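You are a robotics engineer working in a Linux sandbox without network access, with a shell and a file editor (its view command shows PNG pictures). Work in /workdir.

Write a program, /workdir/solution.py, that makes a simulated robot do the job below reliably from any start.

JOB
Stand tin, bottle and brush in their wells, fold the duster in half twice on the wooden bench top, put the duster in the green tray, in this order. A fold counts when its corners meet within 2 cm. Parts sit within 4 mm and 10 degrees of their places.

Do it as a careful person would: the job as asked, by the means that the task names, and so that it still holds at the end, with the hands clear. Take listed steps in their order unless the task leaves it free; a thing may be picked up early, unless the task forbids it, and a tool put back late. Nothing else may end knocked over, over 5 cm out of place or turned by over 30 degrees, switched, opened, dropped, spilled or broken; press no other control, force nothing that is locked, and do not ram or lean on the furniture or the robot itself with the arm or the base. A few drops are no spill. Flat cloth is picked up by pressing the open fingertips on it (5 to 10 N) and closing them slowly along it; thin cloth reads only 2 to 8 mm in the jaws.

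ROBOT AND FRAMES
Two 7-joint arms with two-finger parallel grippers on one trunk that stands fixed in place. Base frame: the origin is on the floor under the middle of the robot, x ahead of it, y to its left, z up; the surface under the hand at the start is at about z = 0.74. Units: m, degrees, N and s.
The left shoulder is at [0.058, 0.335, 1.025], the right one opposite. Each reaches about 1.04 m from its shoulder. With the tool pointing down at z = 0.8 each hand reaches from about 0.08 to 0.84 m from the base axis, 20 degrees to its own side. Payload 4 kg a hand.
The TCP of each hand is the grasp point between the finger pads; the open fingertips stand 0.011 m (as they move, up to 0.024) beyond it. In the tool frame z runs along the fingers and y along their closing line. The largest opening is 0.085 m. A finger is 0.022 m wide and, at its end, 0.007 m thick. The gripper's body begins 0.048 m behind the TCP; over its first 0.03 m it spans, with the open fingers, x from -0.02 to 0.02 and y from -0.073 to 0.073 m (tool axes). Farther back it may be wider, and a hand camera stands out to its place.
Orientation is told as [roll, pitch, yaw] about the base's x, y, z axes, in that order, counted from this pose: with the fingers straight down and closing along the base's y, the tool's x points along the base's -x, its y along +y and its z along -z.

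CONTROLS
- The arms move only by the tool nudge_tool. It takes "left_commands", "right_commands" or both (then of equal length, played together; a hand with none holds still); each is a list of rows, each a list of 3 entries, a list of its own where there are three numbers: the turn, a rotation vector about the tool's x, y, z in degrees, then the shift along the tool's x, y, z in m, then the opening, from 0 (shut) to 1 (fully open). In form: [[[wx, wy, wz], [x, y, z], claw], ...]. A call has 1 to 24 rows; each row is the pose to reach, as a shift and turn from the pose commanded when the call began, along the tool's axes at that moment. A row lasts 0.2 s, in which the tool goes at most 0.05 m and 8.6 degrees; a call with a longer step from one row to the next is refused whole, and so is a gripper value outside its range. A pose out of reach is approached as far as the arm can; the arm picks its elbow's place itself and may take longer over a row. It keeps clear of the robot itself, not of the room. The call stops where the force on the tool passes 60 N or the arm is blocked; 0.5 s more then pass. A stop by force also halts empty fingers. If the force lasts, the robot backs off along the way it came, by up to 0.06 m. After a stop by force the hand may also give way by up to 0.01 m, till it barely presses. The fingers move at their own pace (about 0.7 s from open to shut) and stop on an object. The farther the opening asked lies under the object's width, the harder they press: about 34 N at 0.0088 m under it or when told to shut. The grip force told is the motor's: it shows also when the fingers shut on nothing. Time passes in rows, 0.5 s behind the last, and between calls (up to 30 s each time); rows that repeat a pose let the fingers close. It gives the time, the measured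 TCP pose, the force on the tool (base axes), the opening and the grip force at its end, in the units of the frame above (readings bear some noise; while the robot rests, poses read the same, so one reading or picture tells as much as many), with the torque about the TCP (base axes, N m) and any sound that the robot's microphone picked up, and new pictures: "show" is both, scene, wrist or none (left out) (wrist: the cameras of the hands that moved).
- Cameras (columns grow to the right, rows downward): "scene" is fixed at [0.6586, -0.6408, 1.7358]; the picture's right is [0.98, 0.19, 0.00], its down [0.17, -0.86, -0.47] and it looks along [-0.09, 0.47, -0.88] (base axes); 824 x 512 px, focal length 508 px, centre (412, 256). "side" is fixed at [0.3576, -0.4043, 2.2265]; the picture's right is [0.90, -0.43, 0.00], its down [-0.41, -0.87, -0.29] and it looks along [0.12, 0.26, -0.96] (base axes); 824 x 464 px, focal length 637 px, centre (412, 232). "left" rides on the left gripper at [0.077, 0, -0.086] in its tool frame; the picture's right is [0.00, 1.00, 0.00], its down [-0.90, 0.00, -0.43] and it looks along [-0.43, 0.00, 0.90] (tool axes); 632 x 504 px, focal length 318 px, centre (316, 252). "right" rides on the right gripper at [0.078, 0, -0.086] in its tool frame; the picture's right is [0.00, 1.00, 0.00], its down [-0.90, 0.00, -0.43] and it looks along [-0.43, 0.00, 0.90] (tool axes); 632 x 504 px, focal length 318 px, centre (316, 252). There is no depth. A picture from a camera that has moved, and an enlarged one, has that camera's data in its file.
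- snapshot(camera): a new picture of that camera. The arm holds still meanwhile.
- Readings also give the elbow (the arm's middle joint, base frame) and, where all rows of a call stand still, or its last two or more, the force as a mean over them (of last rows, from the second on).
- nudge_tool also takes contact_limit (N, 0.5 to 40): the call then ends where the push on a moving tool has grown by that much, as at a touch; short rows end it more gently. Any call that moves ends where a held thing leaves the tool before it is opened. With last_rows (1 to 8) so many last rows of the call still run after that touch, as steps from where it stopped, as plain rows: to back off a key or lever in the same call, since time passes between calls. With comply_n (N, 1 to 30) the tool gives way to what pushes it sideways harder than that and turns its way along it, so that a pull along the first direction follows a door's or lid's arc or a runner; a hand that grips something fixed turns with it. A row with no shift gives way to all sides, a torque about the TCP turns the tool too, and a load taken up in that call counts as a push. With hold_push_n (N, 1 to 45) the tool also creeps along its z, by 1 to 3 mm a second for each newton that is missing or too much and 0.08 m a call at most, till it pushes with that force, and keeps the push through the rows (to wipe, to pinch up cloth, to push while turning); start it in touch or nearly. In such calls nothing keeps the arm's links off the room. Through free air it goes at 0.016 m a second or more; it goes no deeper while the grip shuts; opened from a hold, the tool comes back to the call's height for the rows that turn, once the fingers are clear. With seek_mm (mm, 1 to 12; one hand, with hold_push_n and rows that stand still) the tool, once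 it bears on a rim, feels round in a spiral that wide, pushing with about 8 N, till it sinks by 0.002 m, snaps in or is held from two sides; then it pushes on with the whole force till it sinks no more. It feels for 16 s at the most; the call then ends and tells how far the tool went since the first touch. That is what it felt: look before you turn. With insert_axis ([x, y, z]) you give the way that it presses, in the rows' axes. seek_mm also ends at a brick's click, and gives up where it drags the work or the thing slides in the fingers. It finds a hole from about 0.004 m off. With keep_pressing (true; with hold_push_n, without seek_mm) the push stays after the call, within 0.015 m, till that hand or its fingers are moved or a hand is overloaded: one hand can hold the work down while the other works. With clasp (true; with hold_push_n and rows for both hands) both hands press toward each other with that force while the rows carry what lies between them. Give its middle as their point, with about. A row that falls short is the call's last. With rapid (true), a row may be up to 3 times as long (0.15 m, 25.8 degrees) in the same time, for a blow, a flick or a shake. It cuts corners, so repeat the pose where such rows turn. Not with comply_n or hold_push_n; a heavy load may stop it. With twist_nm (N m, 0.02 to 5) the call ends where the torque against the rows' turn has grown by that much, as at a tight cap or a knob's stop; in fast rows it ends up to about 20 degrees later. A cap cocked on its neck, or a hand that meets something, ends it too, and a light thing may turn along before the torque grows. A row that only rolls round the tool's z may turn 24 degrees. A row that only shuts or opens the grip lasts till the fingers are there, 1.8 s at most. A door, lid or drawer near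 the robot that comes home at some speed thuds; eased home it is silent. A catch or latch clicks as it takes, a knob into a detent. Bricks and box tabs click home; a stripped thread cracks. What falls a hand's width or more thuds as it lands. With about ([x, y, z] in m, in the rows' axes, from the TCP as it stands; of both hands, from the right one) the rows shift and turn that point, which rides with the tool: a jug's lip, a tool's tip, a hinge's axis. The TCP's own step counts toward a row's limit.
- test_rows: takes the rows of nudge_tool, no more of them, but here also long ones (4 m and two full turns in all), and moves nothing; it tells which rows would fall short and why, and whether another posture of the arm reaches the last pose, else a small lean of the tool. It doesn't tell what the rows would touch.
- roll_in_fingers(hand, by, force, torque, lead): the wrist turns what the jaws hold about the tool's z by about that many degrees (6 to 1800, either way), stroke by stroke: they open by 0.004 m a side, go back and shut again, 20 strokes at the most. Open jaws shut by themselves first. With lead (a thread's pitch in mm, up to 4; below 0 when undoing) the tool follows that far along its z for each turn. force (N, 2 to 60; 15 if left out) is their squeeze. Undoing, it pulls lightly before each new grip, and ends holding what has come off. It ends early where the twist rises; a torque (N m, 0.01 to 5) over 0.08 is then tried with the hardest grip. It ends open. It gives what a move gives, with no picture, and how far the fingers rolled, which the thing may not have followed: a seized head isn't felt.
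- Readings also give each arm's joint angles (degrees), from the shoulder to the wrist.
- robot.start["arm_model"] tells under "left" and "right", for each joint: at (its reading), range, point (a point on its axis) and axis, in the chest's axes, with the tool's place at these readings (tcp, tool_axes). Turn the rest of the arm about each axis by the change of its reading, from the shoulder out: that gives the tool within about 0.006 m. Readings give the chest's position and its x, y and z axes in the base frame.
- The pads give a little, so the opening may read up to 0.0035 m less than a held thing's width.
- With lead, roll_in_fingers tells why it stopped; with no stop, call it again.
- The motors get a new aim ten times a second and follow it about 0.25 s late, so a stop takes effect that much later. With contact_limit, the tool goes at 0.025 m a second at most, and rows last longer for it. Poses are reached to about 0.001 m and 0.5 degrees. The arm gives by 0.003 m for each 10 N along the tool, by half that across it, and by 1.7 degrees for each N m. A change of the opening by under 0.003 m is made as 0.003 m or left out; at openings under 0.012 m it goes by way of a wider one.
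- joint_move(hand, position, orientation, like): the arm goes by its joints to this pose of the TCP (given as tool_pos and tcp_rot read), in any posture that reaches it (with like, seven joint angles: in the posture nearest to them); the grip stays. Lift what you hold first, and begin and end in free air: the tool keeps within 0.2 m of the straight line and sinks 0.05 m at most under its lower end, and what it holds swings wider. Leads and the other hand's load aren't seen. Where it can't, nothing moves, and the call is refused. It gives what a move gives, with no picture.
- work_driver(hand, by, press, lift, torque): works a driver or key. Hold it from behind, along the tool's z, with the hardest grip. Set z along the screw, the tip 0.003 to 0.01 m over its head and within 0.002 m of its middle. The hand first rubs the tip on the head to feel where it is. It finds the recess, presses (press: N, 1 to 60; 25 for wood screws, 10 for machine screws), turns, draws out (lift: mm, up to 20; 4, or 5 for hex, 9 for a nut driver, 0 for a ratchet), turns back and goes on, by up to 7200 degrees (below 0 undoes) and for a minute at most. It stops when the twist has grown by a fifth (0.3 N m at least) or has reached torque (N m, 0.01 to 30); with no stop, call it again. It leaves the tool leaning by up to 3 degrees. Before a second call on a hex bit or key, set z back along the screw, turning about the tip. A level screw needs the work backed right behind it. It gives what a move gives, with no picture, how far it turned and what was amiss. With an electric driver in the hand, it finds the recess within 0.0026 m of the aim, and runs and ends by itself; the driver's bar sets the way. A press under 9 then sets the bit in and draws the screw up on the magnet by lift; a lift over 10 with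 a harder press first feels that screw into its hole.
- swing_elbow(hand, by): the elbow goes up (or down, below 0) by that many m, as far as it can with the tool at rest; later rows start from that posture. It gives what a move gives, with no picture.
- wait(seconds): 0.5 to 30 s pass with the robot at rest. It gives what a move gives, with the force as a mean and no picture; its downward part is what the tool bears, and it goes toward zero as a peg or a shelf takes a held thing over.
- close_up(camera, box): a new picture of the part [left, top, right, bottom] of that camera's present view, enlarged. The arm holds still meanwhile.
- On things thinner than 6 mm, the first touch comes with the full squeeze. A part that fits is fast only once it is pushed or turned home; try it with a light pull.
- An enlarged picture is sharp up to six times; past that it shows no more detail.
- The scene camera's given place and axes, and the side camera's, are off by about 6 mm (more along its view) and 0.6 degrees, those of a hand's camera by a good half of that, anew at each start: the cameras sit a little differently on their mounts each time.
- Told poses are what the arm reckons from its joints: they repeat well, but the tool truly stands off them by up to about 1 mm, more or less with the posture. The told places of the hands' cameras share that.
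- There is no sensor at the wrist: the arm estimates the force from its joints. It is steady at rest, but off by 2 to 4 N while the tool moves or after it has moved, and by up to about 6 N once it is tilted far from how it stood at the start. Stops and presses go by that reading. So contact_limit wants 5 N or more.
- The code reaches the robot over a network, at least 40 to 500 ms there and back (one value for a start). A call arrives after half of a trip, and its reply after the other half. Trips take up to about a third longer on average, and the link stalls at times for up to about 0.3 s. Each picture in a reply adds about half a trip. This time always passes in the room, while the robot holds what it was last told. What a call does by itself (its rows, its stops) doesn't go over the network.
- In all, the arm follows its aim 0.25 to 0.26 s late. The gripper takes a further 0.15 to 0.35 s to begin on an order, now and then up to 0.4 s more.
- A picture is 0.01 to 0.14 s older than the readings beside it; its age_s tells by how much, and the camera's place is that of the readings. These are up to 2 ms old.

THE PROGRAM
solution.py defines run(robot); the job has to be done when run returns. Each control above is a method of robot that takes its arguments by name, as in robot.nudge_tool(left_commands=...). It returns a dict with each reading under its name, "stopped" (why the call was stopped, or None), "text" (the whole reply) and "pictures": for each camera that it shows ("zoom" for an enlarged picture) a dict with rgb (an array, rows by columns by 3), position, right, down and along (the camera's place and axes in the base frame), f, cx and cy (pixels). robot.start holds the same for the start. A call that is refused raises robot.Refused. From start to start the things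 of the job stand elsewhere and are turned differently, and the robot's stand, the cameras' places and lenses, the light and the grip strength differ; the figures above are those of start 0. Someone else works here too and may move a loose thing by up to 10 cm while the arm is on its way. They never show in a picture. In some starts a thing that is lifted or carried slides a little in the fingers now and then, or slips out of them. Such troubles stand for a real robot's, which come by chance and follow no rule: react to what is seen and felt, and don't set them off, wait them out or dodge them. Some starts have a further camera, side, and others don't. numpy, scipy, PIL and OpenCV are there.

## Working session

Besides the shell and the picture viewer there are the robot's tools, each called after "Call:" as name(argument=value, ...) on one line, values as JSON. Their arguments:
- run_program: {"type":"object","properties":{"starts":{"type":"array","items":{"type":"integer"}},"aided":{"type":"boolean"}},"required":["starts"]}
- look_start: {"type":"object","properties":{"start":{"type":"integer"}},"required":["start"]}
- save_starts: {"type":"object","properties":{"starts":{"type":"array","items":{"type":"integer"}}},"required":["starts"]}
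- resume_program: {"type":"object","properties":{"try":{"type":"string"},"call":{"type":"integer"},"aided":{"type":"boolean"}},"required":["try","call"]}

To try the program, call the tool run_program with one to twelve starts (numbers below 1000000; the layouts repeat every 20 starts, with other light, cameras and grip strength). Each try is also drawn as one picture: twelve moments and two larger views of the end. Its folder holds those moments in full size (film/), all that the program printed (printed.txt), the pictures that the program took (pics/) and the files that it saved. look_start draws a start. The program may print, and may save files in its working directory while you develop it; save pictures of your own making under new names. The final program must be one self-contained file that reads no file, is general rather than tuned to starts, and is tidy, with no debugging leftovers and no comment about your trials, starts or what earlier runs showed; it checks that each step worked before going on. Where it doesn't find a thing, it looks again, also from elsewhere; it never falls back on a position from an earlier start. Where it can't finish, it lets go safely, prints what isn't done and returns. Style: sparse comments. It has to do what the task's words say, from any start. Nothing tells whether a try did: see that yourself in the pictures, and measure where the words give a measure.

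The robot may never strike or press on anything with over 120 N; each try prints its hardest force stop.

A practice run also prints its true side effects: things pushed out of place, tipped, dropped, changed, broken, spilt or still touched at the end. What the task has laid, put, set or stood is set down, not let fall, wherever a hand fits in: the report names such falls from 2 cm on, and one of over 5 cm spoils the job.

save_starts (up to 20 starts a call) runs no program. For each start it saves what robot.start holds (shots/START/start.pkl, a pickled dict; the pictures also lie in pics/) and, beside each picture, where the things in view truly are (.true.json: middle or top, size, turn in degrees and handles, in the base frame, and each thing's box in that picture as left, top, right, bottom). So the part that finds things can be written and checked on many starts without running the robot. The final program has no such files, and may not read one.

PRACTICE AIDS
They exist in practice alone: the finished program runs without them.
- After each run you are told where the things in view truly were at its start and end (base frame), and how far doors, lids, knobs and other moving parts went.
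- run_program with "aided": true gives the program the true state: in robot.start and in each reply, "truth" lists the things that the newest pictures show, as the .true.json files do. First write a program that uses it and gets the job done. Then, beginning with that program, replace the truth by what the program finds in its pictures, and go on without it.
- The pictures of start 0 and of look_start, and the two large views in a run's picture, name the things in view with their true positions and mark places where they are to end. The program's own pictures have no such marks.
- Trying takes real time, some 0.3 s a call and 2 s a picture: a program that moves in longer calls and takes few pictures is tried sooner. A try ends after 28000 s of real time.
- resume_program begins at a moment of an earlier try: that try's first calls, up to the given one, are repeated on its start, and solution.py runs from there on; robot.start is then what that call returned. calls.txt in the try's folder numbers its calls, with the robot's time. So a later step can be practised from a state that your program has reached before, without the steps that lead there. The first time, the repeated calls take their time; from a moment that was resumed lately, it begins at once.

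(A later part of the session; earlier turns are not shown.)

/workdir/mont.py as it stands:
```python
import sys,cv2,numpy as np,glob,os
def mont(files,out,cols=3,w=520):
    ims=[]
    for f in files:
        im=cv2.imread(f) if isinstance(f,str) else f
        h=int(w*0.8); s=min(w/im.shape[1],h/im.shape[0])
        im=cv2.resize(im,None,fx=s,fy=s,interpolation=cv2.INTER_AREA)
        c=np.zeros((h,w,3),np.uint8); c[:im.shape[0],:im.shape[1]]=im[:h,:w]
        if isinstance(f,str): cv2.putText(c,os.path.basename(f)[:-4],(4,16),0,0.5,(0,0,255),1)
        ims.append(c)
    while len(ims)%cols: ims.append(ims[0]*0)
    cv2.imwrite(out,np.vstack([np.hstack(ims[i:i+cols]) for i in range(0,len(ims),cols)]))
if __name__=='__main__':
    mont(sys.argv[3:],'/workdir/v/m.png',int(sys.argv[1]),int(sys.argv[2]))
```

```bash
cd /workdir && cat dev/j.py
```

```text
class Trouble(Exception):
    pass


def reach(gap):
    """How far the fingertips stand beyond the TCP at this opening."""
    return np.sqrt(0.0573 ** 2 - (gap / 2 - 0.005) ** 2) - 0.0328


def hand_spheres(pose):
    half, tip = pose.gap / 2, reach(pose.gap)
    side = [[x, half + 0.004, tip - z, 0.005] for x in (-0.007, 0.007) for z in (0.004, 0.016, 0.028)]
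    side += [[0, half + 0.014, tip - 0.042, 0.016], [0, 0.044 + half / 4, -0.06, 0.02], [0.085, 0.018, -0.105, 0.028]]
    body = [[0, 0, -0.074, 0.026], [0.05, 0, -0.14, 0.035], [-0.055, 0, -0.115, 0.026]]
    body += [[0, 0, -z, 0.048] for z in (0.12, 0.17, 0.23, 0.3)]
    spheres = np.r_[side, np.array(side) * [1, -1, 1, 1], body]
    return pose.p + spheres[:, :3] @ pose.axes.T, spheres[:, 3]


def reach_left(hand, pose):
    """How far, about, a pose lies inside what the arm can take."""
    wrist = pose.p - 0.309 * pose.axes[:, 2]
    arm = wrist - [0.058, 0.335 * SIGN[hand], 1.025]
    length, twist = np.linalg.norm(arm), abs(pose.yaw - bearing(arm) - 180 * SIGN[hand])
    return min(length - 0.28, 0.718 - length, np.hypot(*wrist[:2]) - 0.165,
               (pose.lean @ arm / length + 16) * 0.002, (135 - twist) * 0.002)


def within_reach(hand, pose):
    return reach_left(hand, pose) > 0


def easy_yaw(hand, p, yaw, period=360):
    """The turn, equal to yaw but for whole periods, that lies nearest the middle of the wrist's range."""
    middle = azimuth(hand, p) + 180 * SIGN[hand]
    return middle + wrap(yaw - middle, period)


class Workplace(Arms):
    """The arms with their cameras and what these have seen."""

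    def __init__(self, robot):
        super().__init__(robot)
        self.items, self.seated, self.tray, self.cloth = job_items(), [], None, None
        self.mount, self.gains = {}, {}

    def begin(self):
        views = []
        for hand in HANDS:
            picture = self.state['pictures'][hand]
            self.mount[hand] = camera_mount(picture, self.pose(hand), self.width(hand))
            self.gains[hand] = white_balance(View(picture, self.mount[hand]))
            views.append(View(picture, self.mount[hand], self.gains[hand]))
        self.low, self.high = find_bench(views)
        for hand in HANDS:
            if self.state[hand + '_joint angles'][1] < 0:
                self.unwind(hand)
        self.move_both({h: self.lookout(h, self.station(0.24 * SIGN[h])) for h in HANDS})
        views += [self.look(hand) for hand in HANDS]
        self.low, self.high = find_bench(views)
        for view in views:
            self.spot_tray(view)
            self.spot_items(view)
        cloths = [find_cloth(view, self.on_top, BENCH) for view in views]
        self.cloth = max(filter(None, cloths), key=lambda cloth: cloth.size.prod() * cloth.fill, default=None)

    def is_twisted(self, hand):
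        joints = self.state[hand + '_joint angles']
        return joints[1] < -12 or joints[5] < 0 and np.linalg.norm(self.pose(hand).lean) < 21

    def spread_elbow(self, hand):
        """Swing the elbow a little outward, so that the wrist stays bent when the hand leans ahead."""
        for _ in range(5):
            out = SIGN[hand] * self.state[hand + '_joint angles'][2]
            if abs(out - 48) < 12:
                return
            self.call('swing_elbow', hand=hand, by=0.0018 * (out - 48) if out > 5 else -0.15)

    def unwind(self, hand):
        """Bring an arm into its usual posture, high over the top."""
        now = self.pose(hand)
        if now.p[2] < 0.98:
            self.move(hand, now.but(p=at(now.p, 1.0)))
        self.call('joint_move', hand=hand, position=[0.36, 0.3 * SIGN[hand], 1.1], orientation=[0, 0, 180],
                  like=[0, 5, 0, 100, 0, 75, 0])

    def station(self, y):
        return np.array([self.high[0] - 0.21, (self.low[1] + self.high[1]) / 2 + y, BENCH])

    def lookout(self, hand, spot, height=0.35):
        return Pose(at(spot - X * 0.055, BENCH + height), 180 * SIGN[hand], X * 10)

    def look(self, hand):
        return View(self.snap(hand), self.mount[hand], self.gains[hand])

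    def search(self, near, found):
        """Look from over a spot, then from other places, till found accepts a picture."""
        spots = [] if near is None else [near, near + [-0.06, 0.06, 0], near - [0.03, 0.08, 0]]
        spots += [self.station(y) - X * back for back in (0, 0.12) for y in (0.26, 0, -0.26)]
        views = (self.overlook(spot, 0.4 if index else 0.35) for index, spot in enumerate(spots))
        return any(view and found(view) for view in views)

    def overlook(self, spot, height):
        spot = at([min(spot[0], self.high[0] - 0.15), spot[1]], BENCH)
        for hand in sorted(HANDS, key=lambda h: np.linalg.norm(self.pose(h).p - spot) + 0.2 * self.is_parked(h)):
            pose = self.lookout(hand, spot, height)
            if within_reach(hand, pose):
                self.go(hand, pose)
                return self.look(hand)
        return None

    def on_top(self, points, margin=0.0):
        return ((points[..., :2] > self.low + margin) & (points[..., :2] < self.high - margin)).all(-1)

    def on_tray(self, points, margin=0.0):
        return (abs(self.tray.local(points)[..., :2]) < Tray.HALF + margin).all(-1)

    def ground(self, p):
        """The height of what a thing would stand on there; None off the wooden top."""
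        if self.tray and self.on_tray(p):
            return BENCH + (Tray.DECK if self.tray.local(p)[0] > 0.062 else Tray.FLOOR)
        return BENCH if self.on_top(p, -0.01) else None

    def spot_tray(self, view):
        tray = find_tray(view, [item for item in self.items if item not in self.seated], self.tray)
        self.tray = tray or self.tray
        for item in self.seated:
            item.foot = self.tray.well(item)
        return tray is not None

    def spot_items(self, view, sought=None):
        """Note where the loose items are; tells whether the sought one is among them."""
        seen = []
        for item in self.items:
            if item not in self.seated:
                score, foot, axis = item.find(view, self.ground, item is sought)
                if score > (0.62 if item is sought else 0.68):
                    item.foot, item.axis = foot, axis
                    seen.append(item)
        return sought in seen

    def clearance(self, centres, radii, skip=None):
        """The least distance of these spheres from the wall, the things on the top and those beside it."""
        beside = np.maximum(centres[:, 1] - self.high[1], self.low[1] - centres[:, 1])
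        gaps = [self.high[0] - centres[:, 0]]
        for start, height in ((0.03, 0.03), (0.1, 0.125)):
            gaps.append(np.hypot(np.maximum(start - beside, 0), np.maximum(centres[:, 2] - BENCH - height, 0)))
        gaps += [item.distance(centres) for item in self.items if item is not skip and item.foot is not None]
        return (np.min(gaps, 0) - radii).min()

    def room(self, hand, poses, skip=None):
        """The hand's least clearance in these poses; below zero also where the arm can't take them."""
        room = 0.006 + 2 * min(reach_left(hand, pose) for pose in poses)
        if room < -0.03:
            return room
        return min(room, self.clearance(*map(np.concatenate, zip(*map(hand_spheres, poses))), skip))

    def parked(self, hand):
        return Pose([0.33, 0.55 * SIGN[hand], 1.0], 200 * SIGN[hand])

    def is_parked(self, hand):
        return np.linalg.norm(self.pose(hand).p - self.parked(hand).p) < 0.05

    def way(self, hand, pose):
        """Rows that take the empty hand to a pose over the things on the top."""
        now = self.pose(hand)
        if np.linalg.norm(now.p - pose.p) < 0.03 and abs(now.yaw - pose.yaw) < 10:
            return self.trace(now, [pose])
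        return self.trace(now, [p.but(p=at(p.p, max(p.p[2], SAFE))) for p in (now, pose)] + [pose])

    def go(self, hand, pose, alone=True):
        """Move one empty hand; if alone, the other one gets out of its way."""
        other = HANDS[hand == 'left']
        for again in (False, True):
            if alone and self.is_twisted(other):
                self.unwind(other)
            if again or self.is_twisted(hand):
                self.unwind(hand)
            tracks = {hand: self.way(hand, pose)}
            if alone and not self.is_parked(other):
                tracks[other] = self.way(other, self.parked(other))
                wait = max(len(tracks[other]) - len(tracks[hand]) + 3, 3)
                tracks[hand] = [self.pose(hand)] * wait + tracks[hand]
            self.play(tracks)
            if self.is_at(hand, pose) and not self.is_twisted(hand):
                break
        return self.is_at(hand, pose)


class Grip:
    """How a hand holds an item. The hand's lean and the item's axis are told for a yaw of zero.

    The fingertips reach by bite beyond the point that lies so far along that axis from the item's foot.
    """

    def __init__(self, hand, item, lean, axis, along, bite):
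        self.hand, self.item, self.lean, self.axis, self.along, self.bite = hand, item, lean, axis, along, bite
        self.offset = Z * (reach(2 * item.radius) - bite) - along * axis @ Pose(X, 0, lean).axes

    @classmethod
    def standing(cls, hand, item, tilt):
        sin, cos = np.sin(np.radians(tilt)), np.cos(np.radians(tilt))
        bite = min(item.height / 6, 0.012)
        return cls(hand, item, -X * tilt, Z, item.tip + 0.011 * sin + bite * cos, bite)

    @classmethod
    def lying(cls, hand, item, lean, axis):
        dip = abs(np.sin(np.radians(lean))) @ [0.011, item.radius + 0.01, 0]
        bite = min(item.radius - 0.003 - dip, 0.008) / np.cos(np.radians(np.linalg.norm(lean)))
        return cls(hand, item, lean, axis, max(item.height * 0.44, 0.024), bite)

    def pose(self, foot, yaw, spare=-0.005):
        pose = Pose(foot, yaw, spin(Z * yaw) @ self.lean, 2 * (self.item.radius + spare))
        return pose.moved(-pose.axes @ self.offset)

    def way_in(self, foot, yaw, spare):
        return [self.pose(foot, yaw, spare).backed(back) for back in (0, 0.035, 0.07, HOVER)]


FROM_TOP = [(-X * 50, X)]
FROM_ABOVE = list(product((0 * X, -X * 20, -X * 35, X * 20, Y * 12, -Y * 12, Y * 22, -Y * 22), (X, -X)))


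class Stowing(Workplace):
    """Standing the tin, the bottle and the brush in their wells."""

    def best_yaw(self, grip, foot, spare, wanted=None):
        yaws = azimuth(grip.hand, foot) + SIGN[grip.hand] * np.arange(50, 311, 10)
        wanted = yaws.mean() if wanted is None else wanted
        return max((min(self.room(grip.hand, grip.way_in(foot, yaw, spare), grip.item), 0.018)
                    - 2e-5 * abs(yaw - wanted), yaw) for yaw in yaws)

    def free_spots(self, item, near):
        """Level places, nearest first, where an item can be set down."""
        grid = np.stack(np.meshgrid(np.arange(0.3, 0.8, 0.04), np.arange(-0.5, 0.5, 0.04), BENCH), -1).reshape(-1, 3)
        spots = [p for p in grid[self.on_top(grid, 0.06) & ~self.on_tray(grid, 0.06)] if not self.cloth
                 or (abs((p - self.cloth.centre) @ self.cloth.axes)[:2] > self.cloth.size / 2 + 0.03).any()]
        spots += [self.tray.point([x, y, Tray.FLOOR]) for x in (-0.08, -0.02) for y in (-0.04, 0.04)]
        spots = [p for p in spots if self.clearance(p[None] + Z * 0.02, 0.06, item) > 0]
        return sorted(spots, key=lambda p: np.linalg.norm(p - near))

    def take(self, grip, yaw):
        """Come up to an item by stages, checking that it is still where it was seen, and grip it."""
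        hand, item = grip.hand, grip.item

        def pose():
            turn = yaw if item.upright else yaw + wrap(bearing(item.axis) - yaw, 180)
            return grip.pose(item.foot, turn, 0.01)

        for move, back in ((self.go, HOVER), (self.move, 0.045)):
            aim, foot, axis = pose().backed(back), item.foot, item.axis
            move(hand, aim)
            if not self.spot_items(self.look(hand), item):
                item.foot = None
            stayed = item.foot is not None and np.linalg.norm(item.foot - foot) < 0.01 and item.axis @ axis > 0.95
            if not (stayed and self.is_at(hand, aim)):
                self.move(hand, self.pose(hand).backed(HOVER - back))
                return False
        self.move(hand, pose().backed(0.03), pose(), step=0.015)
        self.play({hand: [pose().but(gap=2 * item.radius + g / 1000) for g in (12, 6, 1, -4, -10, -10, -10)]})
        if self.holds(grip):
            return True
        self.let_go(grip)
        return False

    def holds(self, grip):
        return abs(self.width(grip.hand) - 2 * grip.item.radius + 0.0005) < 0.004

    def let_go(self, grip):
        pose = self.pose(grip.hand).but(gap=2 * grip.item.radius + 0.01)
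        self.play({grip.hand: [pose.but(gap=pose.gap - 0.006), pose, pose]})
        self.move(grip.hand, pose.backed(0.03), step=0.015)
        self.move(grip.hand, pose.backed(HOVER))

    def carry(self, grip, goal, goal_yaw):
        """Take an item to just over goal, no higher than the things in between require."""
        hand, item, now = grip.hand, grip.item, self.pose(grip.hand)
        foot = now.p + now.axes @ grip.offset
        count = int(max(np.linalg.norm(goal - foot) / 0.03, abs(goal_yaw - now.yaw) / 7)) + 2
        share = np.linspace(0, 1, count)
        base = BENCH + (0 if item.upright else item.radius)

        def route(moved, turned):
            return [(at(foot + (goal - foot) * m, base), now.yaw + (goal_yaw - now.yaw) * t) for m, t in zip(moved, turned)]

        steps = max((route(share, share), route(np.minimum(share * 1.5, 1), np.maximum(share * 1.5 - 0.5, 0))),
                    key=lambda r: sum(within_reach(hand, grip.pose(p + Z * 0.04, yaw)) for p, yaw in r))

        def clear(index, lift):
            p, yaw = steps[index]
            body = p + Z * lift + spin(Z * yaw) @ grip.axis * np.linspace(item.radius * 0.7, item.height, 4)[:, None]
            spheres = hand_spheres(grip.pose(p + Z * lift, yaw, 0))
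            room = min(self.clearance(*spheres, item), self.clearance(body, item.radius, item))
            return room > (0.012 if 1 < index < count - 2 else 0.004)

        needed = [next((lift for lift in (0.04, 0.06, 0.08, 0.1) if clear(i, lift)), 0.12) for i in range(count)]
        poses = [grip.pose(p + Z * max(needed[max(i - 1, 0):i + 2]), yaw) for i, (p, yaw) in enumerate(steps)]
        return not self.move(hand, *poses, grip.pose(at(goal, base + 0.04), goal_yaw), step=0.035) and self.holds(grip)

    def lower(self, grip, goal, yaw):
        """Go down on goal till the item touches; gives how far over goal it then is."""
        self.move(grip.hand, grip.pose(goal + Z * 0.03, yaw), step=0.02)
        self.move(grip.hand, grip.pose(goal - Z * 0.003, yaw), step=0.005, contact_limit=6)
        return self.pose(grip.hand).p[2] - grip.pose(goal, yaw).p[2]

    def set_down(self, grip, spots):
        """Put the held item on the first of these spots that has room for the hand."""
        for spot in spots:
            merit, yaw = self.best_yaw(grip, spot, 0.005, self.pose(grip.hand).yaw)
            if merit > 0.008:
                if self.carry(grip, spot, yaw):
                    self.lower(grip, spot, yaw)
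                return
        raise Trouble(f'there is no place to set the {grip.item.name} down')

    def insert(self, grip):
        hand, item = grip.hand, grip.item
        for _ in range(3):
            well = self.tray.well(item)
            merit, yaw = self.best_yaw(grip, well, 0.005, self.pose(hand).yaw)
            if merit < -0.003 or not self.carry(grip, well, yaw):
                return False
            if not self.spot_tray(self.look(hand)):
                self.move(hand, self.pose(hand).moved(Z * 0.1))
                if not self.spot_tray(self.look(hand)):
                    return False
            elif np.linalg.norm(self.tray.well(item) - well) < 0.008:
                return self.seat(grip, self.tray.well(item), yaw)
        return False

    def seat(self, grip, well, yaw):
        hand, home = grip.hand, grip.pose(well, yaw)
        if self.lower(grip, well, yaw) > 0.003 and self.holds(grip):
            self.move(hand, home.moved(-Z * 0.003), step=0.004, contact_limit=6)
        if self.pose(hand).p[2] > home.p[2] + 0.011 and self.holds(grip):
            self.play({hand: [self.pose(hand)] * 3}, hold_push_n=9, seek_mm=5, insert_axis=(-Z @ home.axes).tolist())
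        return self.pose(hand).p[2] < home.p[2] + 0.013

    def sits(self, item, view):
        well = self.tray.well(item)
        score, foot, _ = item.confirm(view, well, Tray.DECK - Tray.FLOOR)
        return score > 0.55 and np.linalg.norm(foot - well) < 0.004

    def locate(self, item, view):
        """Whether a picture shows the item, be it in its well or elsewhere."""
        if self.spot_tray(view) and self.sits(item, view):
            item.foot, item.axis = self.tray.well(item), Z
            self.seated.append(item)
        return item in self.seated or self.spot_items(view, item)

    def move_standing(self, item):
        """Take a standing item to its well, or into the tray first where no one grip serves both ends."""
        options = []
        for hand, tilt in product(HANDS, (0, 12, 22, 30, 37, 44)):
            grip = Grip.standing(hand, item, tilt)
            take, yaw = self.best_yaw(grip, item.foot, 0.01)
            cost = 1.5e-4 * tilt + 0.003 * (hand == 'left')
            if take > -0.005:
                put, _ = self.best_yaw(grip, self.tray.well(item), 0.005, yaw)
                options.append((min(take, put) - cost, True, grip, yaw))
                if not self.on_tray(item.foot):
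                    put, _ = self.best_yaw(grip, self.tray.middle, 0.005, yaw)
                    options.append((min(take, put) - cost - 0.011, False, grip, yaw))
        if not options:
            raise Trouble(f'no hand gets at the {item.name}')
        _, direct, grip, yaw = max(options, key=lambda option: option[0])
        if not self.take(grip, yaw):
            return
        if not (direct and self.insert(grip)) and self.holds(grip):
            self.set_down(grip, [self.tray.middle] + self.free_spots(item, self.tray.middle))
        self.finish_move(grip)

    def finish_move(self, grip):
        item = grip.item
        self.let_go(grip)
        item.foot = None
        self.locate(item, self.look(grip.hand))

    def lying_grip(self, item, foot, turn, ways):
        """The best of these leans and axes for an item that lies at this bearing: its merit, grip and yaw."""
        options = []
        for hand, (lean, axis) in product(HANDS, ways):
            grip, yaw = Grip.lying(hand, item, lean, axis), easy_yaw(hand, foot, turn - bearing(axis))
            poses = grip.way_in(foot, yaw, 0.01)
            centres, radii = hand_spheres(poses[0])
            room = min(self.room(hand, poses, item), (self.tray.distance(centres) - radii).min(), 0.012)
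            awkward = abs(yaw - easy_yaw(hand, foot, 0, 1))
            options.append((room - 1e-4 * np.linalg.norm(lean) - 1e-5 * awkward, grip, yaw))
        return max(options, key=lambda option: option[0])

    def stand_up(self, item, grip):
        """Turn an item, gripped from its top end, upright and set it down."""
        hand, high = grip.hand, self.pose(grip.hand).moved(Z * 0.06)
        grip, item.axis = Grip(hand, item, grip.lean + X * 90, Z, grip.along, grip.bite), Z
        spots = [spot for spot in self.free_spots(item, high.p) if not self.on_tray(spot)]
        _, yaw = self.best_yaw(grip, at(high.p, BENCH), 0.005, high.yaw)
        if not self.move(hand, high, grip.pose(high.p, yaw).but(p=high.p + Z * 0.01), step=0.03) and self.holds(grip):
            self.set_down(grip, spots + self.free_spots(item, high.p))

    def lay_aside(self, item, grip):
        """Move a lying item to where a hand can come from its top end."""
        hand = grip.hand
        for spot, turn in product(self.free_spots(item, item.foot)[:40], (180, 120, -120)):
            turn += azimuth(hand, spot)
            goal = spot + Z * item.radius - heading(turn) * grip.along
            yaw = easy_yaw(hand, goal, turn - bearing(grip.axis))
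            if (self.lying_grip(item, goal, turn, FROM_TOP)[0] > 0.004
                    and self.room(hand, grip.way_in(goal, yaw, 0.01), item) > 0.008):
                if self.carry(grip, goal, yaw):
                    self.lower(grip, goal, yaw)
                return

    def move_lying(self, item):
        for ways, deal, least in ((FROM_TOP, self.stand_up, -0.002), (FROM_ABOVE, self.lay_aside, -0.008)):
            merit, grip, yaw = self.lying_grip(item, item.foot, bearing(item.axis), ways)
            if merit > least:
                if self.take(grip, yaw):
                    deal(item, grip)
                    self.finish_move(grip)
                return
        raise Trouble(f'no hand gets at the fallen {item.name}')

    def stand(self, item):
        near = None
        for _ in range(12):
            if not self.tray and not self.search(self.station(-0.26), self.spot_tray):
                raise Trouble('the tray is nowhere to be seen')
            if item.foot is None and not self.search(near, lambda view: self.locate(item, view)):
                raise Trouble(f'the {item.name} is nowhere to be seen')
            if item in self.seated:
                return
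            (self.move_standing if item.upright else self.move_lying)(item)
            near = min((self.pose(hand) for hand in HANDS), key=lambda pose: pose.p[2]).backed(-HOVER).p
        raise Trouble(f'the {item.name} does not stand in its well')
```

```bash
cd /workdir && cat dev/v.py dev/f.py
```

```text
class View:
    """A picture with its camera's true place and its pixels sorted by colour."""

    def __init__(self, picture, mount=np.zeros(6), gains=1.0):
        axes = np.array([picture[k] for k in ('right', 'down', 'along')]).T
        self.place = picture['position'] + axes @ mount[:3]
        self.axes = axes @ spin(mount[3:])
        self.focal = picture['f']
        self.centre = np.array([picture['cx'], picture['cy']]) - 0.5
        self.raw, self.gains, self.numbered = picture['rgb'], gains, {}

    @cached_property
    def rgb(self):
        return cv2.GaussianBlur(self.raw.astype(np.float32), (0, 0), 0.7) * np.float32(self.gains)

    @cached_property
    def colours(self):
        hue, sat, value = cv2.split(cv2.cvtColor(self.rgb, cv2.COLOR_RGB2HSV))
        lit = value > 40
        green = (value > 20) & (hue > 70) & (hue < 170) & (sat > 0.2)
        grey = (sat < 0.38) & ~green
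        return {'red': lit & (abs(wrap(hue)) < 15) & (sat > 0.45),
                'orange': lit & (hue > 16) & (hue < np.where(sat > 0.68, 33, 28.5)) & (sat > 0.6),
                'wood': lit & (hue > 27) & (hue < 38) & (sat > 0.39) & (sat < 0.62),
                'yellow': lit & (hue > 37.5) & (hue < 64) & (sat > 0.57),
                'blue': lit & (hue > 185) & (hue < 250) & (sat > 0.15),
                'glare': (value > 150) & (grey | (abs(wrap(hue)) < 24)),
                'dark': grey & (value < 125), 'green': green, 'grey': grey}

    def patches(self, colour):
        """Numbered patches of a colour, lettering filled in, but for those that the picture's edge cuts."""
        if colour not in self.numbered:
            numbers, _ = label(binary_fill_holes(binary_opening(self.colours[colour], np.ones((2, 2)))))
            cut = np.r_[numbers[0], numbers[-1], numbers[:, 0], numbers[:, -1]]
            self.numbered[colour] = numbers * ~np.isin(numbers, cut)
        return self.numbered[colour]

    def has(self, colour, pixels):
        return sample(np.float32(self.colours[colour]), pixels) > 0.5

    def project(self, points):
        local = (np.asarray(points) - self.place) @ self.axes
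        return local[..., :2] / np.maximum(local[..., 2:], 1e-3) * self.focal + self.centre

    def onto(self, pixels, z):
        flat = (np.asarray(pixels) - self.centre) / self.focal
        rays = flat @ self.axes[:, :2].T + self.axes[:, 2]
        return self.place + rays * (z - self.place[2]) / np.minimum(rays[..., 2:], -1e-3)

    def covers(self, pixels):
        return ((pixels > 2) & (pixels < np.array(self.raw.shape[1::-1]) - 3)).all(-1)

    def contrast(self, edges, offsets):
        """Colour change across projected edge pieces, at offsets along their normals."""
        along = edges[:, 1] - edges[:, 0]
        normals = along[:, ::-1] * [1, -1] / (np.linalg.norm(along, axis=1, keepdims=True) + 1e-9)
        spots = edges.mean(1)[:, None] + normals[:, None] * offsets[:, None]
        step = sample(self.rgb, spots + normals[:, None] * 0.7) - sample(self.rgb, spots - normals[:, None] * 0.7)
        return np.linalg.norm(step, axis=2) * self.covers(spots), normals


def sample(image, pixels):
    pixels = np.float32(pixels)
    return cv2.remap(image, pixels[..., 0], pixels[..., 1], cv2.INTER_LINEAR)


def pieces(start, end, count):
    points = np.linspace(start, end, count + 1)
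    return np.stack([points[:-1], points[1:]], 1)


def ring(radius, z, count=24):
    angles = np.linspace(0, 2 * np.pi, count + 1)
    return np.stack([radius * np.cos(angles), radius * np.sin(angles), np.full(count + 1, z)], 1)


def fit_edges(view, edges, guess, spread, spans):
    """Move a model's projected edges onto those of the picture; also gives which pieces found theirs."""
    found = guess
    for span in spans:
        offsets = np.arange(-span, span + 0.1, 0.25)
        now = edges(found)
        strength, normals = view.contrast(now, offsets)
        peak = (strength * np.exp(-(offsets / span) ** 2 / 2)).argmax(1)
        top = strength[np.arange(len(peak)), peak]
        near = np.maximum(strength - 0.7 * top[:, None], 0) * (abs(offsets - offsets[peak][:, None]) < 1.6)
        target = now.mean(1) + normals * ((near @ offsets) / (near.sum(1) + 1e-9))[:, None]
        weight = np.clip(top / 12 - 0.3, 0, 1)

        def misses(params):
            return np.r_[((edges(params).mean(1) - target) * normals).sum(1) * weight, 0.2 * (params - guess) / spread]

        result = least_squares(misses, found, loss='cauchy', f_scale=span / 5, x_scale=spread)
        found = result.x
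    return found, (weight > 0.3) & (abs(result.fun[:len(weight)]) < 0.8 * weight)


def pad_edges(width):
    one = np.concatenate([pieces([9.6, 7.7, 6], [9.7, 7.7, -23], 12), pieces([9.6, 2.5, 6], [9.9, 2.3, -23], 10),
                          pieces([9.6, 7.2, 9.15], [9.6, 3, 9.15], 6), pieces([9.8, 7.2, -25.85], [9.8, 3, -25.85], 6),
                          pieces([-12.5, 0.9, -25], [-12.3, 0.8, 4], 14), pieces([6, 0.8, 12.1], [-6, 0.8, 12.1], 8)])
    one = one / 1000 + [0, width / 2, 0]
    return np.concatenate([one, one * [1, -1, 1]])


def camera_mount(picture, pose, width):
    """How far a hand's camera sits off its told place, from where it sees the open finger pads."""
    pads = pose.p + pad_edges(width) @ pose.axes.T
    told = View(picture)

    def score(shift):
        strength, _ = told.contrast(told.project(pads - told.axes @ shift), np.array([-1.5, 0, 1.5]))
        return np.sqrt(strength.max(1)).sum()

    steps = np.arange(-6, 7) * 0.0015
    shift = max(product(steps, steps, steps * 2), key=score)
    mount, _ = fit_edges(told, lambda m: View(picture, m).project(pads), np.r_[shift, 0, 0, 0],
                         np.repeat([0.004, 0.15], 3), (4, 3, 2, 2))
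    return mount


def white_balance(view):
    """Channel gains that give the wood its standard colour."""
    grid = np.stack(np.meshgrid(np.arange(0.39, 0.68, 0.005), np.arange(-0.33, 0.28, 0.005), BENCH), -1)[:, :, 0]
    colours = sample(view.rgb, view.project(grid)).reshape(-1, 3)
    red, green, blue = colours.T
    wood = (red > 70) & (red > green) & (green > 1.15 * blue) & (blue > 0.3 * red)
    return np.array([200, 155, 100]) / np.median(colours[wood], 0) if wood.sum() > 100 else 1.0


def best_rectangle(votes, size, z, yaws):
    """Centre and yaw of the level rectangle that holds most votes; votes are pairs of a view and an image."""
    cell = 0.004
    span = np.arange(-160, 161) * cell
    flat = np.stack(np.meshgrid(span, span, 0), -1)[:, :, 0]
    best = (-np.inf,)
    for yaw in yaws:
        grid = flat @ spin(Z * yaw).T + [0.53, -0.03, z]
        plan = sum(sample(np.float32(image), view.project(grid)) for view, image in votes)
        total = cv2.boxFilter(plan, -1, tuple(int(s / cell / 2) * 2 + 1 for s in size), normalize=False,
                              borderType=cv2.BORDER_CONSTANT)
        if total.max() > best[0]:
            best = total.max(), grid.reshape(-1, 3)[total.argmax()], yaw
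    return best[1:]


def find_bench(views):
    votes = [(v, v.colours['wood'] - 0.5 * (v.colours['grey'] & (v.rgb[..., 1] > 110))) for v in views]
    centre, _ = best_rectangle(votes, TOP_SIZE, BENCH, [0])
    return centre[:2] - TOP_SIZE / 2, centre[:2] + TOP_SIZE / 2


class Tray:
    HALF = np.array([0.1425, 0.1005])
    FLOOR, DECK, RIM = 0.004, 0.02, 0.0247

    def __init__(self, x, y, yaw):
        self.origin, self.yaw, self.axes = np.array([x, y, BENCH]), yaw, spin(Z * yaw)

    def point(self, local):
        return self.origin + np.asarray(local) @ self.axes.T

    def local(self, points):
        return (np.asarray(points) - self.origin) @ self.axes

    def well(self, item):
        return self.point([0.1019, item.well, self.FLOOR])

    @property
    def middle(self):
        return self.point([-0.04, 0, self.FLOOR])

    def distance(self, points):
        """How far points are from the walls and the deck."""
        local = self.local(points)
        outside = (abs(local[:, :2]) - self.HALF).max(1)
        level = np.where(outside > 0, outside, np.minimum(-outside - 0.003, 0.062 - local[:, 0]))
        return np.hypot(np.maximum(level, 0), np.maximum(local[:, 2] - self.RIM, 0))

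    def outline(self, eye, margin=0.0):
        """The four sides as seen from eye, in the tray's axes."""
        sides = []
        for axis, side in product((0, 1), (1, -1)):
            ends = np.zeros((2, 3))
            ends[:, axis] = side * (self.HALF[axis] + margin)
            ends[:, 1 - axis] = np.array([1, -1]) * (self.HALF[1 - axis] - 0.008)
            ends[:, 2] = 0 if side * self.local(eye)[axis] > self.HALF[axis] else self.RIM
            sides.append(pieces(*ends, 28))
        return np.array(sides)

    def deck_edges(self, empty):
        rims = [ring(item.radius + 0.001, self.DECK) + [0.1019, item.well, 0] for item in empty]
        parts = [np.stack([rim[:-1], rim[1:]], 1) for rim in rims]
        return np.concatenate(parts + [pieces([0.0621, -0.09, self.DECK], [0.0621, 0.09, self.DECK], 16)])

    def shows_in(self, view):
        """Whether the green in a picture ends at this outline, on two sides that meet at least."""
        inside, outside = (view.project(self.point(self.outline(view.place, d).mean(2))) for d in (-0.005, 0.005))
        right = (view.has('green', inside) & ~view.has('green', outside) & ~view.has('dark', outside)).sum(1)
        wrong = (view.has('wood', inside) | view.has('green', outside)).sum(1)
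        return min(right[:2].max(), right[2:].max()) > 2 and (wrong < 2.5 + 0.2 * right).all()


def fit_tray(view, guess, empty, spans):
    """The tray moved onto the picture's edges, and the share of the deck's edges that were found."""
    deck = guess.deck_edges(empty)
    model = np.concatenate([deck, *guess.outline(view.place)])
    found, hits = fit_edges(view, lambda p: view.project(Tray(*p).point(model)), np.r_[guess.origin[:2], guess.yaw],
                            np.array([0.01, 0.01, 3]), spans)
    tray = Tray(*found)
    seen = view.has('green', view.project(tray.point(deck.mean(1)))[None])[0]
    return tray, (hits[:len(deck)] & seen).sum() / max(seen.sum(), 12)


def find_tray(view, empty, guess=None):
    if guess is not None:
        tray, _ = fit_tray(view, guess, empty, (7, 4, 2, 2))
        if tray.shows_in(view):
            return tray
    votes = [(view, 1.0 * view.colours['green'] - view.colours['wood'])]
    centre, yaw = best_rectangle(votes, Tray.HALF * 2 + 0.004, BENCH + 0.018, range(0, 180, 3))
    fits = [fit_tray(view, Tray(*centre[:2], yaw + turn), empty, (9, 6, 4, 2, 2)) for turn in (0, 180)]
    tray, quality = max(fits, key=lambda fit: fit[1])
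    return tray if quality > 0.6 and tray.shows_in(view) else None


class Shape:
    """A round body known by one colour; its slices are radius and height in mm, twice, and a colour."""

    def __init__(self, colour, slices):
        self.colour = colour
        self.rings = np.array([np.r_[ring(r0, z0), ring(r1, z1)] for r0, z0, r1, z1, _ in slices]) / 1000
        self.marks = [{colour: 1, 'grey': 2, None: 3}[s[4]] for s in slices]
        self.radius, self.height = self.rings[..., 0].max(), self.rings[..., 2].max()
        self.mark_height = np.mean([r[:, 2] for r, mark in zip(self.rings, self.marks) if mark == 1][-1])

    def outline(self, view, foot, axis, sunk):
        side = unit(np.cross(axis, X if axis[2] > 0.5 else Z))
        return view.project(np.maximum(self.rings, [-1, -1, sunk]) @ [side, np.cross(axis, side), axis] + foot)

    def fit(self, view, placing, guess, steps, sunk=0.0):
        """Move the drawn body onto its colours in the picture; placing turns parameters into foot and axis."""
        pixels = self.outline(view, *placing(guess), sunk).reshape(-1, 2)
        if not view.covers(pixels.mean(0)):
            return (0, *placing(guess))
        margin = 0.02 * view.focal / np.linalg.norm(placing(guess)[0] - view.place)
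        corner = pixels.min(0) - margin
        size = np.minimum(np.ptp(pixels, axis=0) + 2 * margin, 600)
        zoom = 220 / size.max()
        grid = np.stack(np.meshgrid(*(np.arange(int(s * zoom) + 1) / zoom for s in size)), -1) + corner
        own = sample(np.float32(view.patches(self.colour) > 0), grid)
        grey = sample(np.float32(view.colours['grey']), grid)
        lit = np.maximum(own, 0.8 * sample(np.float32(view.colours['glare']), grid)) if self.colour == 'red' else own
        total = own.sum()

        def mismatch(params):
            foot, axis = placing(guess + params * steps)
            slices = np.int32(((self.outline(view, foot, axis, sunk) - corner) * zoom).clip(-1e4, 1e4) * 16)
            order = 1 if (view.place - foot) @ axis > self.height / 2 else -1
            image = np.zeros(own.shape, np.uint8)
            for points, mark in zip(slices[::order], self.marks[::order]):
                cv2.fillConvexPoly(image, cv2.convexHull(points), mark, shift=4)
            mine, pale = image == 1, image == 2
            shared = own[mine].sum()
            overlap = min(lit[mine].sum(), 5 * shared) / (mine.sum() + total - shared + 1)
            overlap *= ((slices > 0) & (slices < size * zoom * 16)).all(-1).mean()
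            return 1 - overlap * (0.6 + 0.4 * (grey[pale].mean() if pale.any() else 1))

        count = len(guess)
        best = minimize(mismatch, np.zeros(count), method='Nelder-Mead', options={
            'initial_simplex': np.r_[np.zeros((1, count)), np.eye(count)], 'xatol': 0.03, 'fatol': 0.002})
        foot, axis = placing(guess + best.x * steps)
        return (1 - best.fun) * (view.covers(self.outline(view, foot, axis, sunk)).mean() > 0.97), foot, axis

    def fit_standing(self, view, foot, sunk=0.0):
        return self.fit(view, lambda p: (at(p, foot[2]), Z), foot[:2], 0.003, sunk)

    def fit_lying(self, view, spot, turn):
        def placing(p):
            return at(p, spot[2]) - heading(p[2]) * self.mark_height, heading(p[2])

        return self.fit(view, placing, np.r_[spot[:2], turn], np.array([0.003, 0.003, 20]))


class Item(Shape):
    """A thing for a well. tip is how high the fingertips grip it, crown what it looks like from right above."""

    def __init__(self, name, colour, slices, well, tip, crown=None):
        super().__init__(colour, slices)
        self.name, self.well, self.tip, self.crown = name, well, tip, crown
        self.foot, self.axis = None, Z

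    def distance(self, points):
        along = (points - self.foot) @ self.axis
        across = np.linalg.norm(points - self.foot - along[:, None] * self.axis, axis=1)
        beside = across[:, None] - self.rings[..., 0].max(1)
        beyond = np.maximum(along[:, None] - self.rings[..., 2].max(1), -along[:, None])
        return np.hypot(np.maximum(beside, 0), np.maximum(beyond, 0)).min(1)

    @property
    def upright(self):
        return self.axis[2] > 0.9

    def confirm(self, view, foot, sunk=0.0):
        return max((shape.fit_standing(view, foot, sunk) for shape in (self, self.crown) if shape), key=lambda f: f[0])

    def find(self, view, ground, may_lie):
        """The best match in a picture, standing or lying: its score, foot and axis. ground gives heights."""
        numbers = view.patches(self.colour)
        areas = np.bincount(numbers.ravel())
        fits = [self.confirm(view, self.foot) if self.foot is not None and self.upright else (0, None, Z)]
        for number in 1 + np.argsort(-areas[1:])[:4]:
            if areas[number] < 15 or max(fit[0] for fit in fits) > 0.72:
                break
            pixel = np.argwhere(numbers == number).mean(0)[::-1]
            spot = view.onto(pixel, BENCH + self.mark_height)
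            z = ground(spot) or ground(view.onto(pixel, BENCH + self.radius))
            if z is None:
                continue
            fits.append(self.fit_standing(view, at(view.onto(pixel, z + self.mark_height), z)))
            if may_lie and fits[-1][0] < 0.72:
                fits += [self.fit_lying(view, view.onto(pixel, z + self.radius), turn) for turn in range(0, 360, 45)]
        fits = [fit for fit in fits if not fit[0] or ground(fit[1] + fit[2] * self.height / 2)]
        return max(fits, key=lambda fit: fit[0] + 0.08 * fit[2][2], default=(0, None, Z))


def job_items():
    tin = [(24.5, 0, 24.5, 28, 'red'), (25, 28, 25, 36, None), (25, 36, 24.5, 36.7, 'grey'), (22.8, 37, 22.8, 37, 'red')]
    bottle = [(17, 0, 17, 58, 'grey'), (17, 58, 8, 69, 'grey'), (3, 83, 1.5, 98, 'yellow'), (9, 72, 9, 82, 'yellow')]
    brush = [(11, 0, 11, 30, 'orange'), (11, 30, 8.7, 51, 'orange'), (10, 51, 10, 65, None), (10, 65, 10.2, 86, 'grey')]
    return [Item('tin', 'red', tin, -0.0618, 0.020), Item('bottle', 'yellow', bottle, 0.0102, 0.033),
            Item('brush', 'orange', brush, 0.0702, 0.023, Shape('dark', [(10, 65, 10.2, 86, 'dark')]))]


class Cloth:
    """The duster's outline on a level surface: its four corners, anticlockwise from the near left one."""

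    def __init__(self, outline, z, whole):
        (x, y), size, turn = cv2.minAreaRect(np.float32(outline[:, :2]))
        self.yaw = wrap(turn, 90)
        self.size = np.array(size if abs(wrap(turn - self.yaw, 180)) < 45 else size[::-1])
        self.centre, self.axes = np.array([x, y, z]), spin(Z * self.yaw)
        local = (outline - self.centre) @ self.axes
        self.corners = outline[[(local[:, :2] @ way).argmax() for way in ((-1, 1), (-1, -1), (1, -1), (1, 1))]]
        self.fill = cv2.contourArea(np.float32(outline[:, :2])) / self.size.prod()
        self.outline, self.whole = outline, whole

    def side(self, index):
        return self.corners[index % 4], self.corners[(index + 1) % 4]

    def edge(self, start, way):
        """Where a line from start meets the outline."""
        offsets = self.outline - start
        close = (abs(offsets @ np.cross(way, Z)) < 0.025) & (offsets @ way > 0)
        return start + way * np.median(offsets[close] @ way)

    @property
    def folds(self):
        """How often it is folded in half, or None where its outline isn't neat."""
        for folds, shares, fill in ((0, (1, 1), 0.86), (1, (0.5, 1), 0.92), (2, (0.5, 0.5), 0.85)):
            if self.fill > fill and abs(self.size - SIDE * np.array(shares) - 0.006).max() < 0.028:
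                return folds
        return None

    def still_lies(self, view, ground):
        """Whether a picture shows, on each side, blue just inside this outline and none just outside it."""
        shares = ((self.outline - self.centre) @ self.axes)[:, :2] / self.size
        sides = np.c_[shares, -shares].argmax(1)
        outward = np.array([X, Y, -X, -Y])[sides] @ self.axes.T
        inside, outside = (view.project(self.outline + outward * d)[None] for d in (-0.01, 0.01))
        wrong = view.has('wood', inside) | view.has('blue', outside) & ground(self.outline + outward * 0.01)
        right = view.has('blue', inside) & view.has('wood', outside)
        wrong, right = (np.bincount(sides, found[0], 4) for found in (wrong, right))
        return right.sum() > 40 and (wrong < 15 + 0.3 * right).all()


def find_cloth(view, ground, z):
    """The duster; it is whole where neither the picture's edge nor the fingers cut it."""
    rows, columns = np.indices(view.raw.shape[:2])
    blue = view.colours['blue'] & ground(view.onto(np.stack([columns, rows], -1), z))
    contours, _ = cv2.findContours(np.uint8(binary_opening(blue, np.ones((3, 3)))), cv2.RETR_EXTERNAL,
                                   cv2.CHAIN_APPROX_NONE)
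    pixels = max(contours, key=cv2.contourArea)[:, 0] if contours else []
    if len(pixels) < 100 or cv2.contourArea(pixels) < 1000:
        return None
    return Cloth(view.onto(pixels, z), z, view.covers(pixels).all() and pixels[:, 1].max() < view.centre[1] + 0.11 * view.focal)
```

```bash
cd /workdir && grep -n -A32 'def shut' dev/c_direct2.py | head -120; grep -n -A32 'def fold_again' dev/c_direct2.py; cat mk.sh; cat dev/e15.py
```

```text
191:    def shut(self, hand, span):
192-        self.play({hand: [span.but(gap=span.gap * share / 6)[hand] for share in (5, 4, 3, 2, 1, 0, 0)]})
193-
194-    def lay(self, hands, way):
195-        self.follow(hands, way[0], step=0.025)
196-        self.follow(hands, *way[1:])
197-        self.release(hands, way[-1])
198-
199-    def release(self, hands, span):
200-        span = span.but(gap=0.036)
201-        self.follow(hands, span.but(gap=0.013), span.but(gap=0.026), span)
202-        away = {h: span[h].backed(0.045) for h in hands}
203-        self.play({h: self.trace(self.pose(h), [pose], 0.015) + self.trace(pose, [pose.moved(Z * 0.05)])
204-                   for h, pose in away.items()})
205-
206-    def fold_once(self, cloth, sure):
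207-        """Pinch the middles of two opposite edges, lift the duster by that line and lay it down doubled."""
208-        left, right = np.mean(cloth.side(3), 0), np.mean(cloth.side(1), 0)
209-        half = np.linalg.norm(left - right) / 2 - 0.02
210-        span = Span((left + right) / 2, bearing(left - right), half, (-4, -184), gap=0.04).raised(0.0075)
211-        if not self.come_down(span, cloth, sure):
212-            return cloth.centre
213-        self.pinch(span, 7.5)
214-        if min(map(self.width, HANDS)) < ONE_RIDGE:
215-            self.unpinch(span)
216-            return cloth.centre
217-        span = span.but(half=SIDE / 2 - 0.02, gap=0, yaws=(0, -180))
218-        self.move_both(span.raised(0.172), step=0.025)
219-        way = self.strip_way(span)
220-        self.lay(HANDS, way)
221-        return way[-1].p + way[-1].ahead * SIDE / 4
222-
223-    def fold_again(self, cloth, sure):
223:    def fold_again(self, cloth, sure):
224-        """Pinch both layers at the middles of the long edges, lift the duster and lay it down doubled again."""
225-        along = unit(cloth.corners[3] - cloth.corners[2])
226-        middle, across = cloth.corners.mean(0) - along * 0.0023, np.cross(along, Z)
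227-        loose, spine = cloth.edge(middle, -across) + across * 0.021, cloth.edge(middle, across) - across * 0.023
228-        half = np.linalg.norm(spine - loose) / 2
229-        span = Span((loose + spine) / 2, bearing(across), half, (180, -180), (10, 20), gap=0.04).raised(0.014)
230-        held = span.but(half=half + 0.001, gap=0)
231-        way = self.packet_way(held)
232-        if not self.come_down(span, cloth, sure):
233-            return cloth.centre
234-        self.pinch(span, 18)
235-        weak = [hand for hand in HANDS if self.width(hand) < TWO_RIDGES]
236-        if len(weak) == 1:
237-            # The hand that has both layers raises a ridge in both, and the other one grips that.
238-            self.move_both(held.raised(0.06), held.raised(0.022), step=0.012)
239-            wide = span.but(gap=0.05).raised(0.019)
240-            self.follow(weak, wide.but(gap=0.02), wide)
241-            self.shut(weak[0], wide)
242-        if self.width('right') < TWO_RIDGES or self.width('left') < ONE_RIDGE:
243-            self.unpinch(span)
244-            return cloth.centre
245-        self.move_both(held.raised(0.172), step=0.025)
246-        self.lay(HANDS, way)
247-        return way[-1].p + way[-1].ahead * SIDE / 4
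248-
249-    def put_away(self, cloth, sure):
250-        """Slide one finger under the second fold, grip it and take the duster into the tray."""
251-        hand, along = 'right', unit(cloth.corners[2] - cloth.corners[1])
252-        inward = np.cross(Z, along)
253-        scooping, scoop = self.scoop_way(cloth.edge(cloth.centre, -inward) + inward * 0.009, bearing(along))
254-        merit, way = self.tray_way(scoop[-1], self.entries())
255-        if scooping + merit < -0.2:
#!/bin/bash
cd /workdir; cat "$@" > solution.py; python3 -m py_compile solution.py

def run(robot):
  try:
    a=Job(robot); k=startno()//20%12
    x,y,turn=[(.40,.08,-20),(.46,.04,-20),(.55,.08,-10)][k%3]; sw=[0,-.04,-.09,-.15][k//3]
    print('V',x,y,turn,sw)
    J=lambda h:' '.join('%d'%round(v) for v in a.state[h+'_joint angles'])+' E'+str(np.round(np.array(a.state[h+'_elbow'])*1000).astype(int))
    held=Span([0.60,0.04,0.8],0,0.058,(180,-180),(10,20))
    way=held.but(p=[x,y,BENCH+.011],turn=turn,tilt=(15,35)).drag(SECOND_FOLD)
    for rep in (0,1):
        a.go('left',a.lookout('left',np.array([.6,.04,.74])))
        a.come_down(held.raised(0.03),None,True)
        a.move_both(held.raised(0.172),step=0.025)
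        if not rep: print('lift',J('right'))
        t=a.state['time']; a.move_both(way[0],step=0.025)
        print('way0',J('right'),'%.1fs'%(a.state['time']-t))
        if sw:
            r=a.call('swing_elbow',hand='right',by=sw)
            if not rep: print('swung',J('right'),r['text'][:100].replace('\n',' '))
        if rep:
            t=a.state['time']; a.move_both(*way[1:],step=0.02); print('lay',J('right'),'%.1fs'%(a.state['time']-t))
        else:
            for i in range(4):
                n=max(1,int(np.ceil(np.linalg.norm(way[i+1].p-way[i].p)/0.04)))
                for j in range(n):
                    t=a.state['time']; a.move_both(way[i].but(p=way[i].p+(way[i+1].p-way[i].p)*(j+1)/n),step=0.02)
                    if i<2 or i==3: print(' r',J('right'),'%.1fs'%(a.state['time']-t))
            print('left',J('left'))
            a.move_both(way[-1].raised(0.15))
  except Exception: print(traceback.format_exc())
```

```bash
cd /workdir && head -50 t24.py; echo ----; head -40 t23.py; echo ---; grep -h spread runs/044*/log.txt; ls shots | head -50; grep -c . runs/044_start246/calls.txt; cat runs/044_start246/log.txt | head -30
```

```text
import cv2,numpy as np,glob
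from mont import mont
ims=[]
for f in ['runs/039_start206/pics/137_left.png',sorted(glob.glob('runs/040_start99/pics/*_right.png'))[-1],'runs/039_start206/pics/064_left.png','runs/039_start206/pics/115_left.png']:
    im=cv2.imread(f); hsv=cv2.cvtColor(im,cv2.COLOR_BGR2HSV); m=(hsv[...,0]>92)&(hsv[...,0]<125)&(hsv[...,1]>70)&(hsv[...,2]>50)
    m=cv2.morphologyEx(np.uint8(m),cv2.MORPH_OPEN,np.ones((5,5)))>0
    ys,xs=np.nonzero(m); g=cv2.GaussianBlur(im[...,1].astype(np.float32),(0,0),1.0)
    lo,hi=np.percentile(g[m],[1,99]); g=np.clip((g-lo)/(hi-lo),0,1)*200+50; g[~m]=0
    c=np.uint8(g)[max(ys.min()-5,0):ys.max()+5,max(xs.min()-5,0):xs.max()+5]
    ims.append(cv2.cvtColor(cv2.resize(c,None,fx=4,fy=4,interpolation=cv2.INTER_CUBIC),cv2.COLOR_GRAY2BGR))
mont(ims,'v/m.png',2,650)
----
from ld import *
import numpy as np
g=use('m.py','v.py','f.py','j.py','c.py','z.py'); globals().update(g)
np.set_printoptions(precision=0,suppress=True,linewidth=200)
s=13
T=things(s); a=Job(R(s)); b=np.array(T['wooden bench top']['top'][:2]); a.low,a.high=b-TOP_SIZE/2,b+TOP_SIZE/2
t=T['green tray']; a.tray=Tray(*t['centre'][:2],t['yaw'])
for it in a.items: it.foot=a.tray.well(it)
e=a.packet_way(Span([0.5,0,0.9],0,0.058,(180,-180),(10,20)))[-1]
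for d in (0*X,X*.01,-X*.01,Y*.01,-Y*.01):
  for dt in (0,5,-5):
    m,sc=a.scoop_way(e.p+d,e.turn+dt); m2,w=a.tray_way(sc[-1]); print(d*1000,dt,round(m,3),round(m2,3),end=' | ')
print()
for sp in w:
    p=sp['right']; arm=p.p-0.309*p.axes[:,2]-[0.058,-0.335,1.025]; print(p.p*1000,round(np.linalg.norm(arm),3),round(p.lean@unit(arm)),round(p.yaw-bearing(arm)+180))
---
131s spread 32 46 -50 92 62 64 -105
151s spread 26 44 -51 96 62 61 -102
202s spread 20 45 -56 100 65 60 -98
195s spread 22 44 -57 102 65 63 -107
134s spread 24 43 -55 102 64 62 -107
120s spread 31 37 -37 101 53 51 -96
156s spread 29 48 -53 90 64 66 -103
181s spread 87 100 139 86 -103 117 -10
154s spread 24 46 -54 96 64 64 -104
155s spread 35 48 -50 88 62 66 -104
160s spread 24 46 -56 97 65 64 -104
170s spread 22 44 -55 100 64 62 -103
0
1
10
11
12
120
121
122
123
124
125
126
127
128
129
13
130
131
132
133
134
135
136
137
138
139
14
15
16
17
18
19
2
3
4
5
6
7
8
9
156
20s tin take True right [-37.  -0.] -140 
OFF 24s right 2 0 [ 676. -182.  823.] -136 [27. 26.] [-21  52 -38  98  20   9  27] stopped in row 17 (right hand): the held thing left the tool stopped in row 17 (right hand): the held thing left the tool; the commanded pose is now the measured one
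29s tin let go NOT SEATED w59.5 inhand[-22.6   2.7 147.5] tilt40 z-4 well[ 2. -1.]
44s tin take False right [0. 0.] -110 LYING
72s tin take False right [0. 0.] -34 LYING
103s tin take False right [0. 0.] -35 LYING
131s tin take False right [0. 0.] -35 LYING
159s tin take False right [0. 0.] -35 LYING
176s tin take False right [0. 0.] -108 LYING
192s tin take False right [0. 0.] -111 LYING
218s tin take False right [0. 0.] -35 LYING
248s tin take False right [0. 0.] -37 LYING
276s tin take False right [0. 0.] -37 LYING
305s tin take False right [0. 0.] -33 LYING
Stopped: the tin does not stand in its well. Not done: stand the tin in its well, stand the bottle in its well, stand the brush in its well, fold the duster twice, put the duster in the tray
end
```

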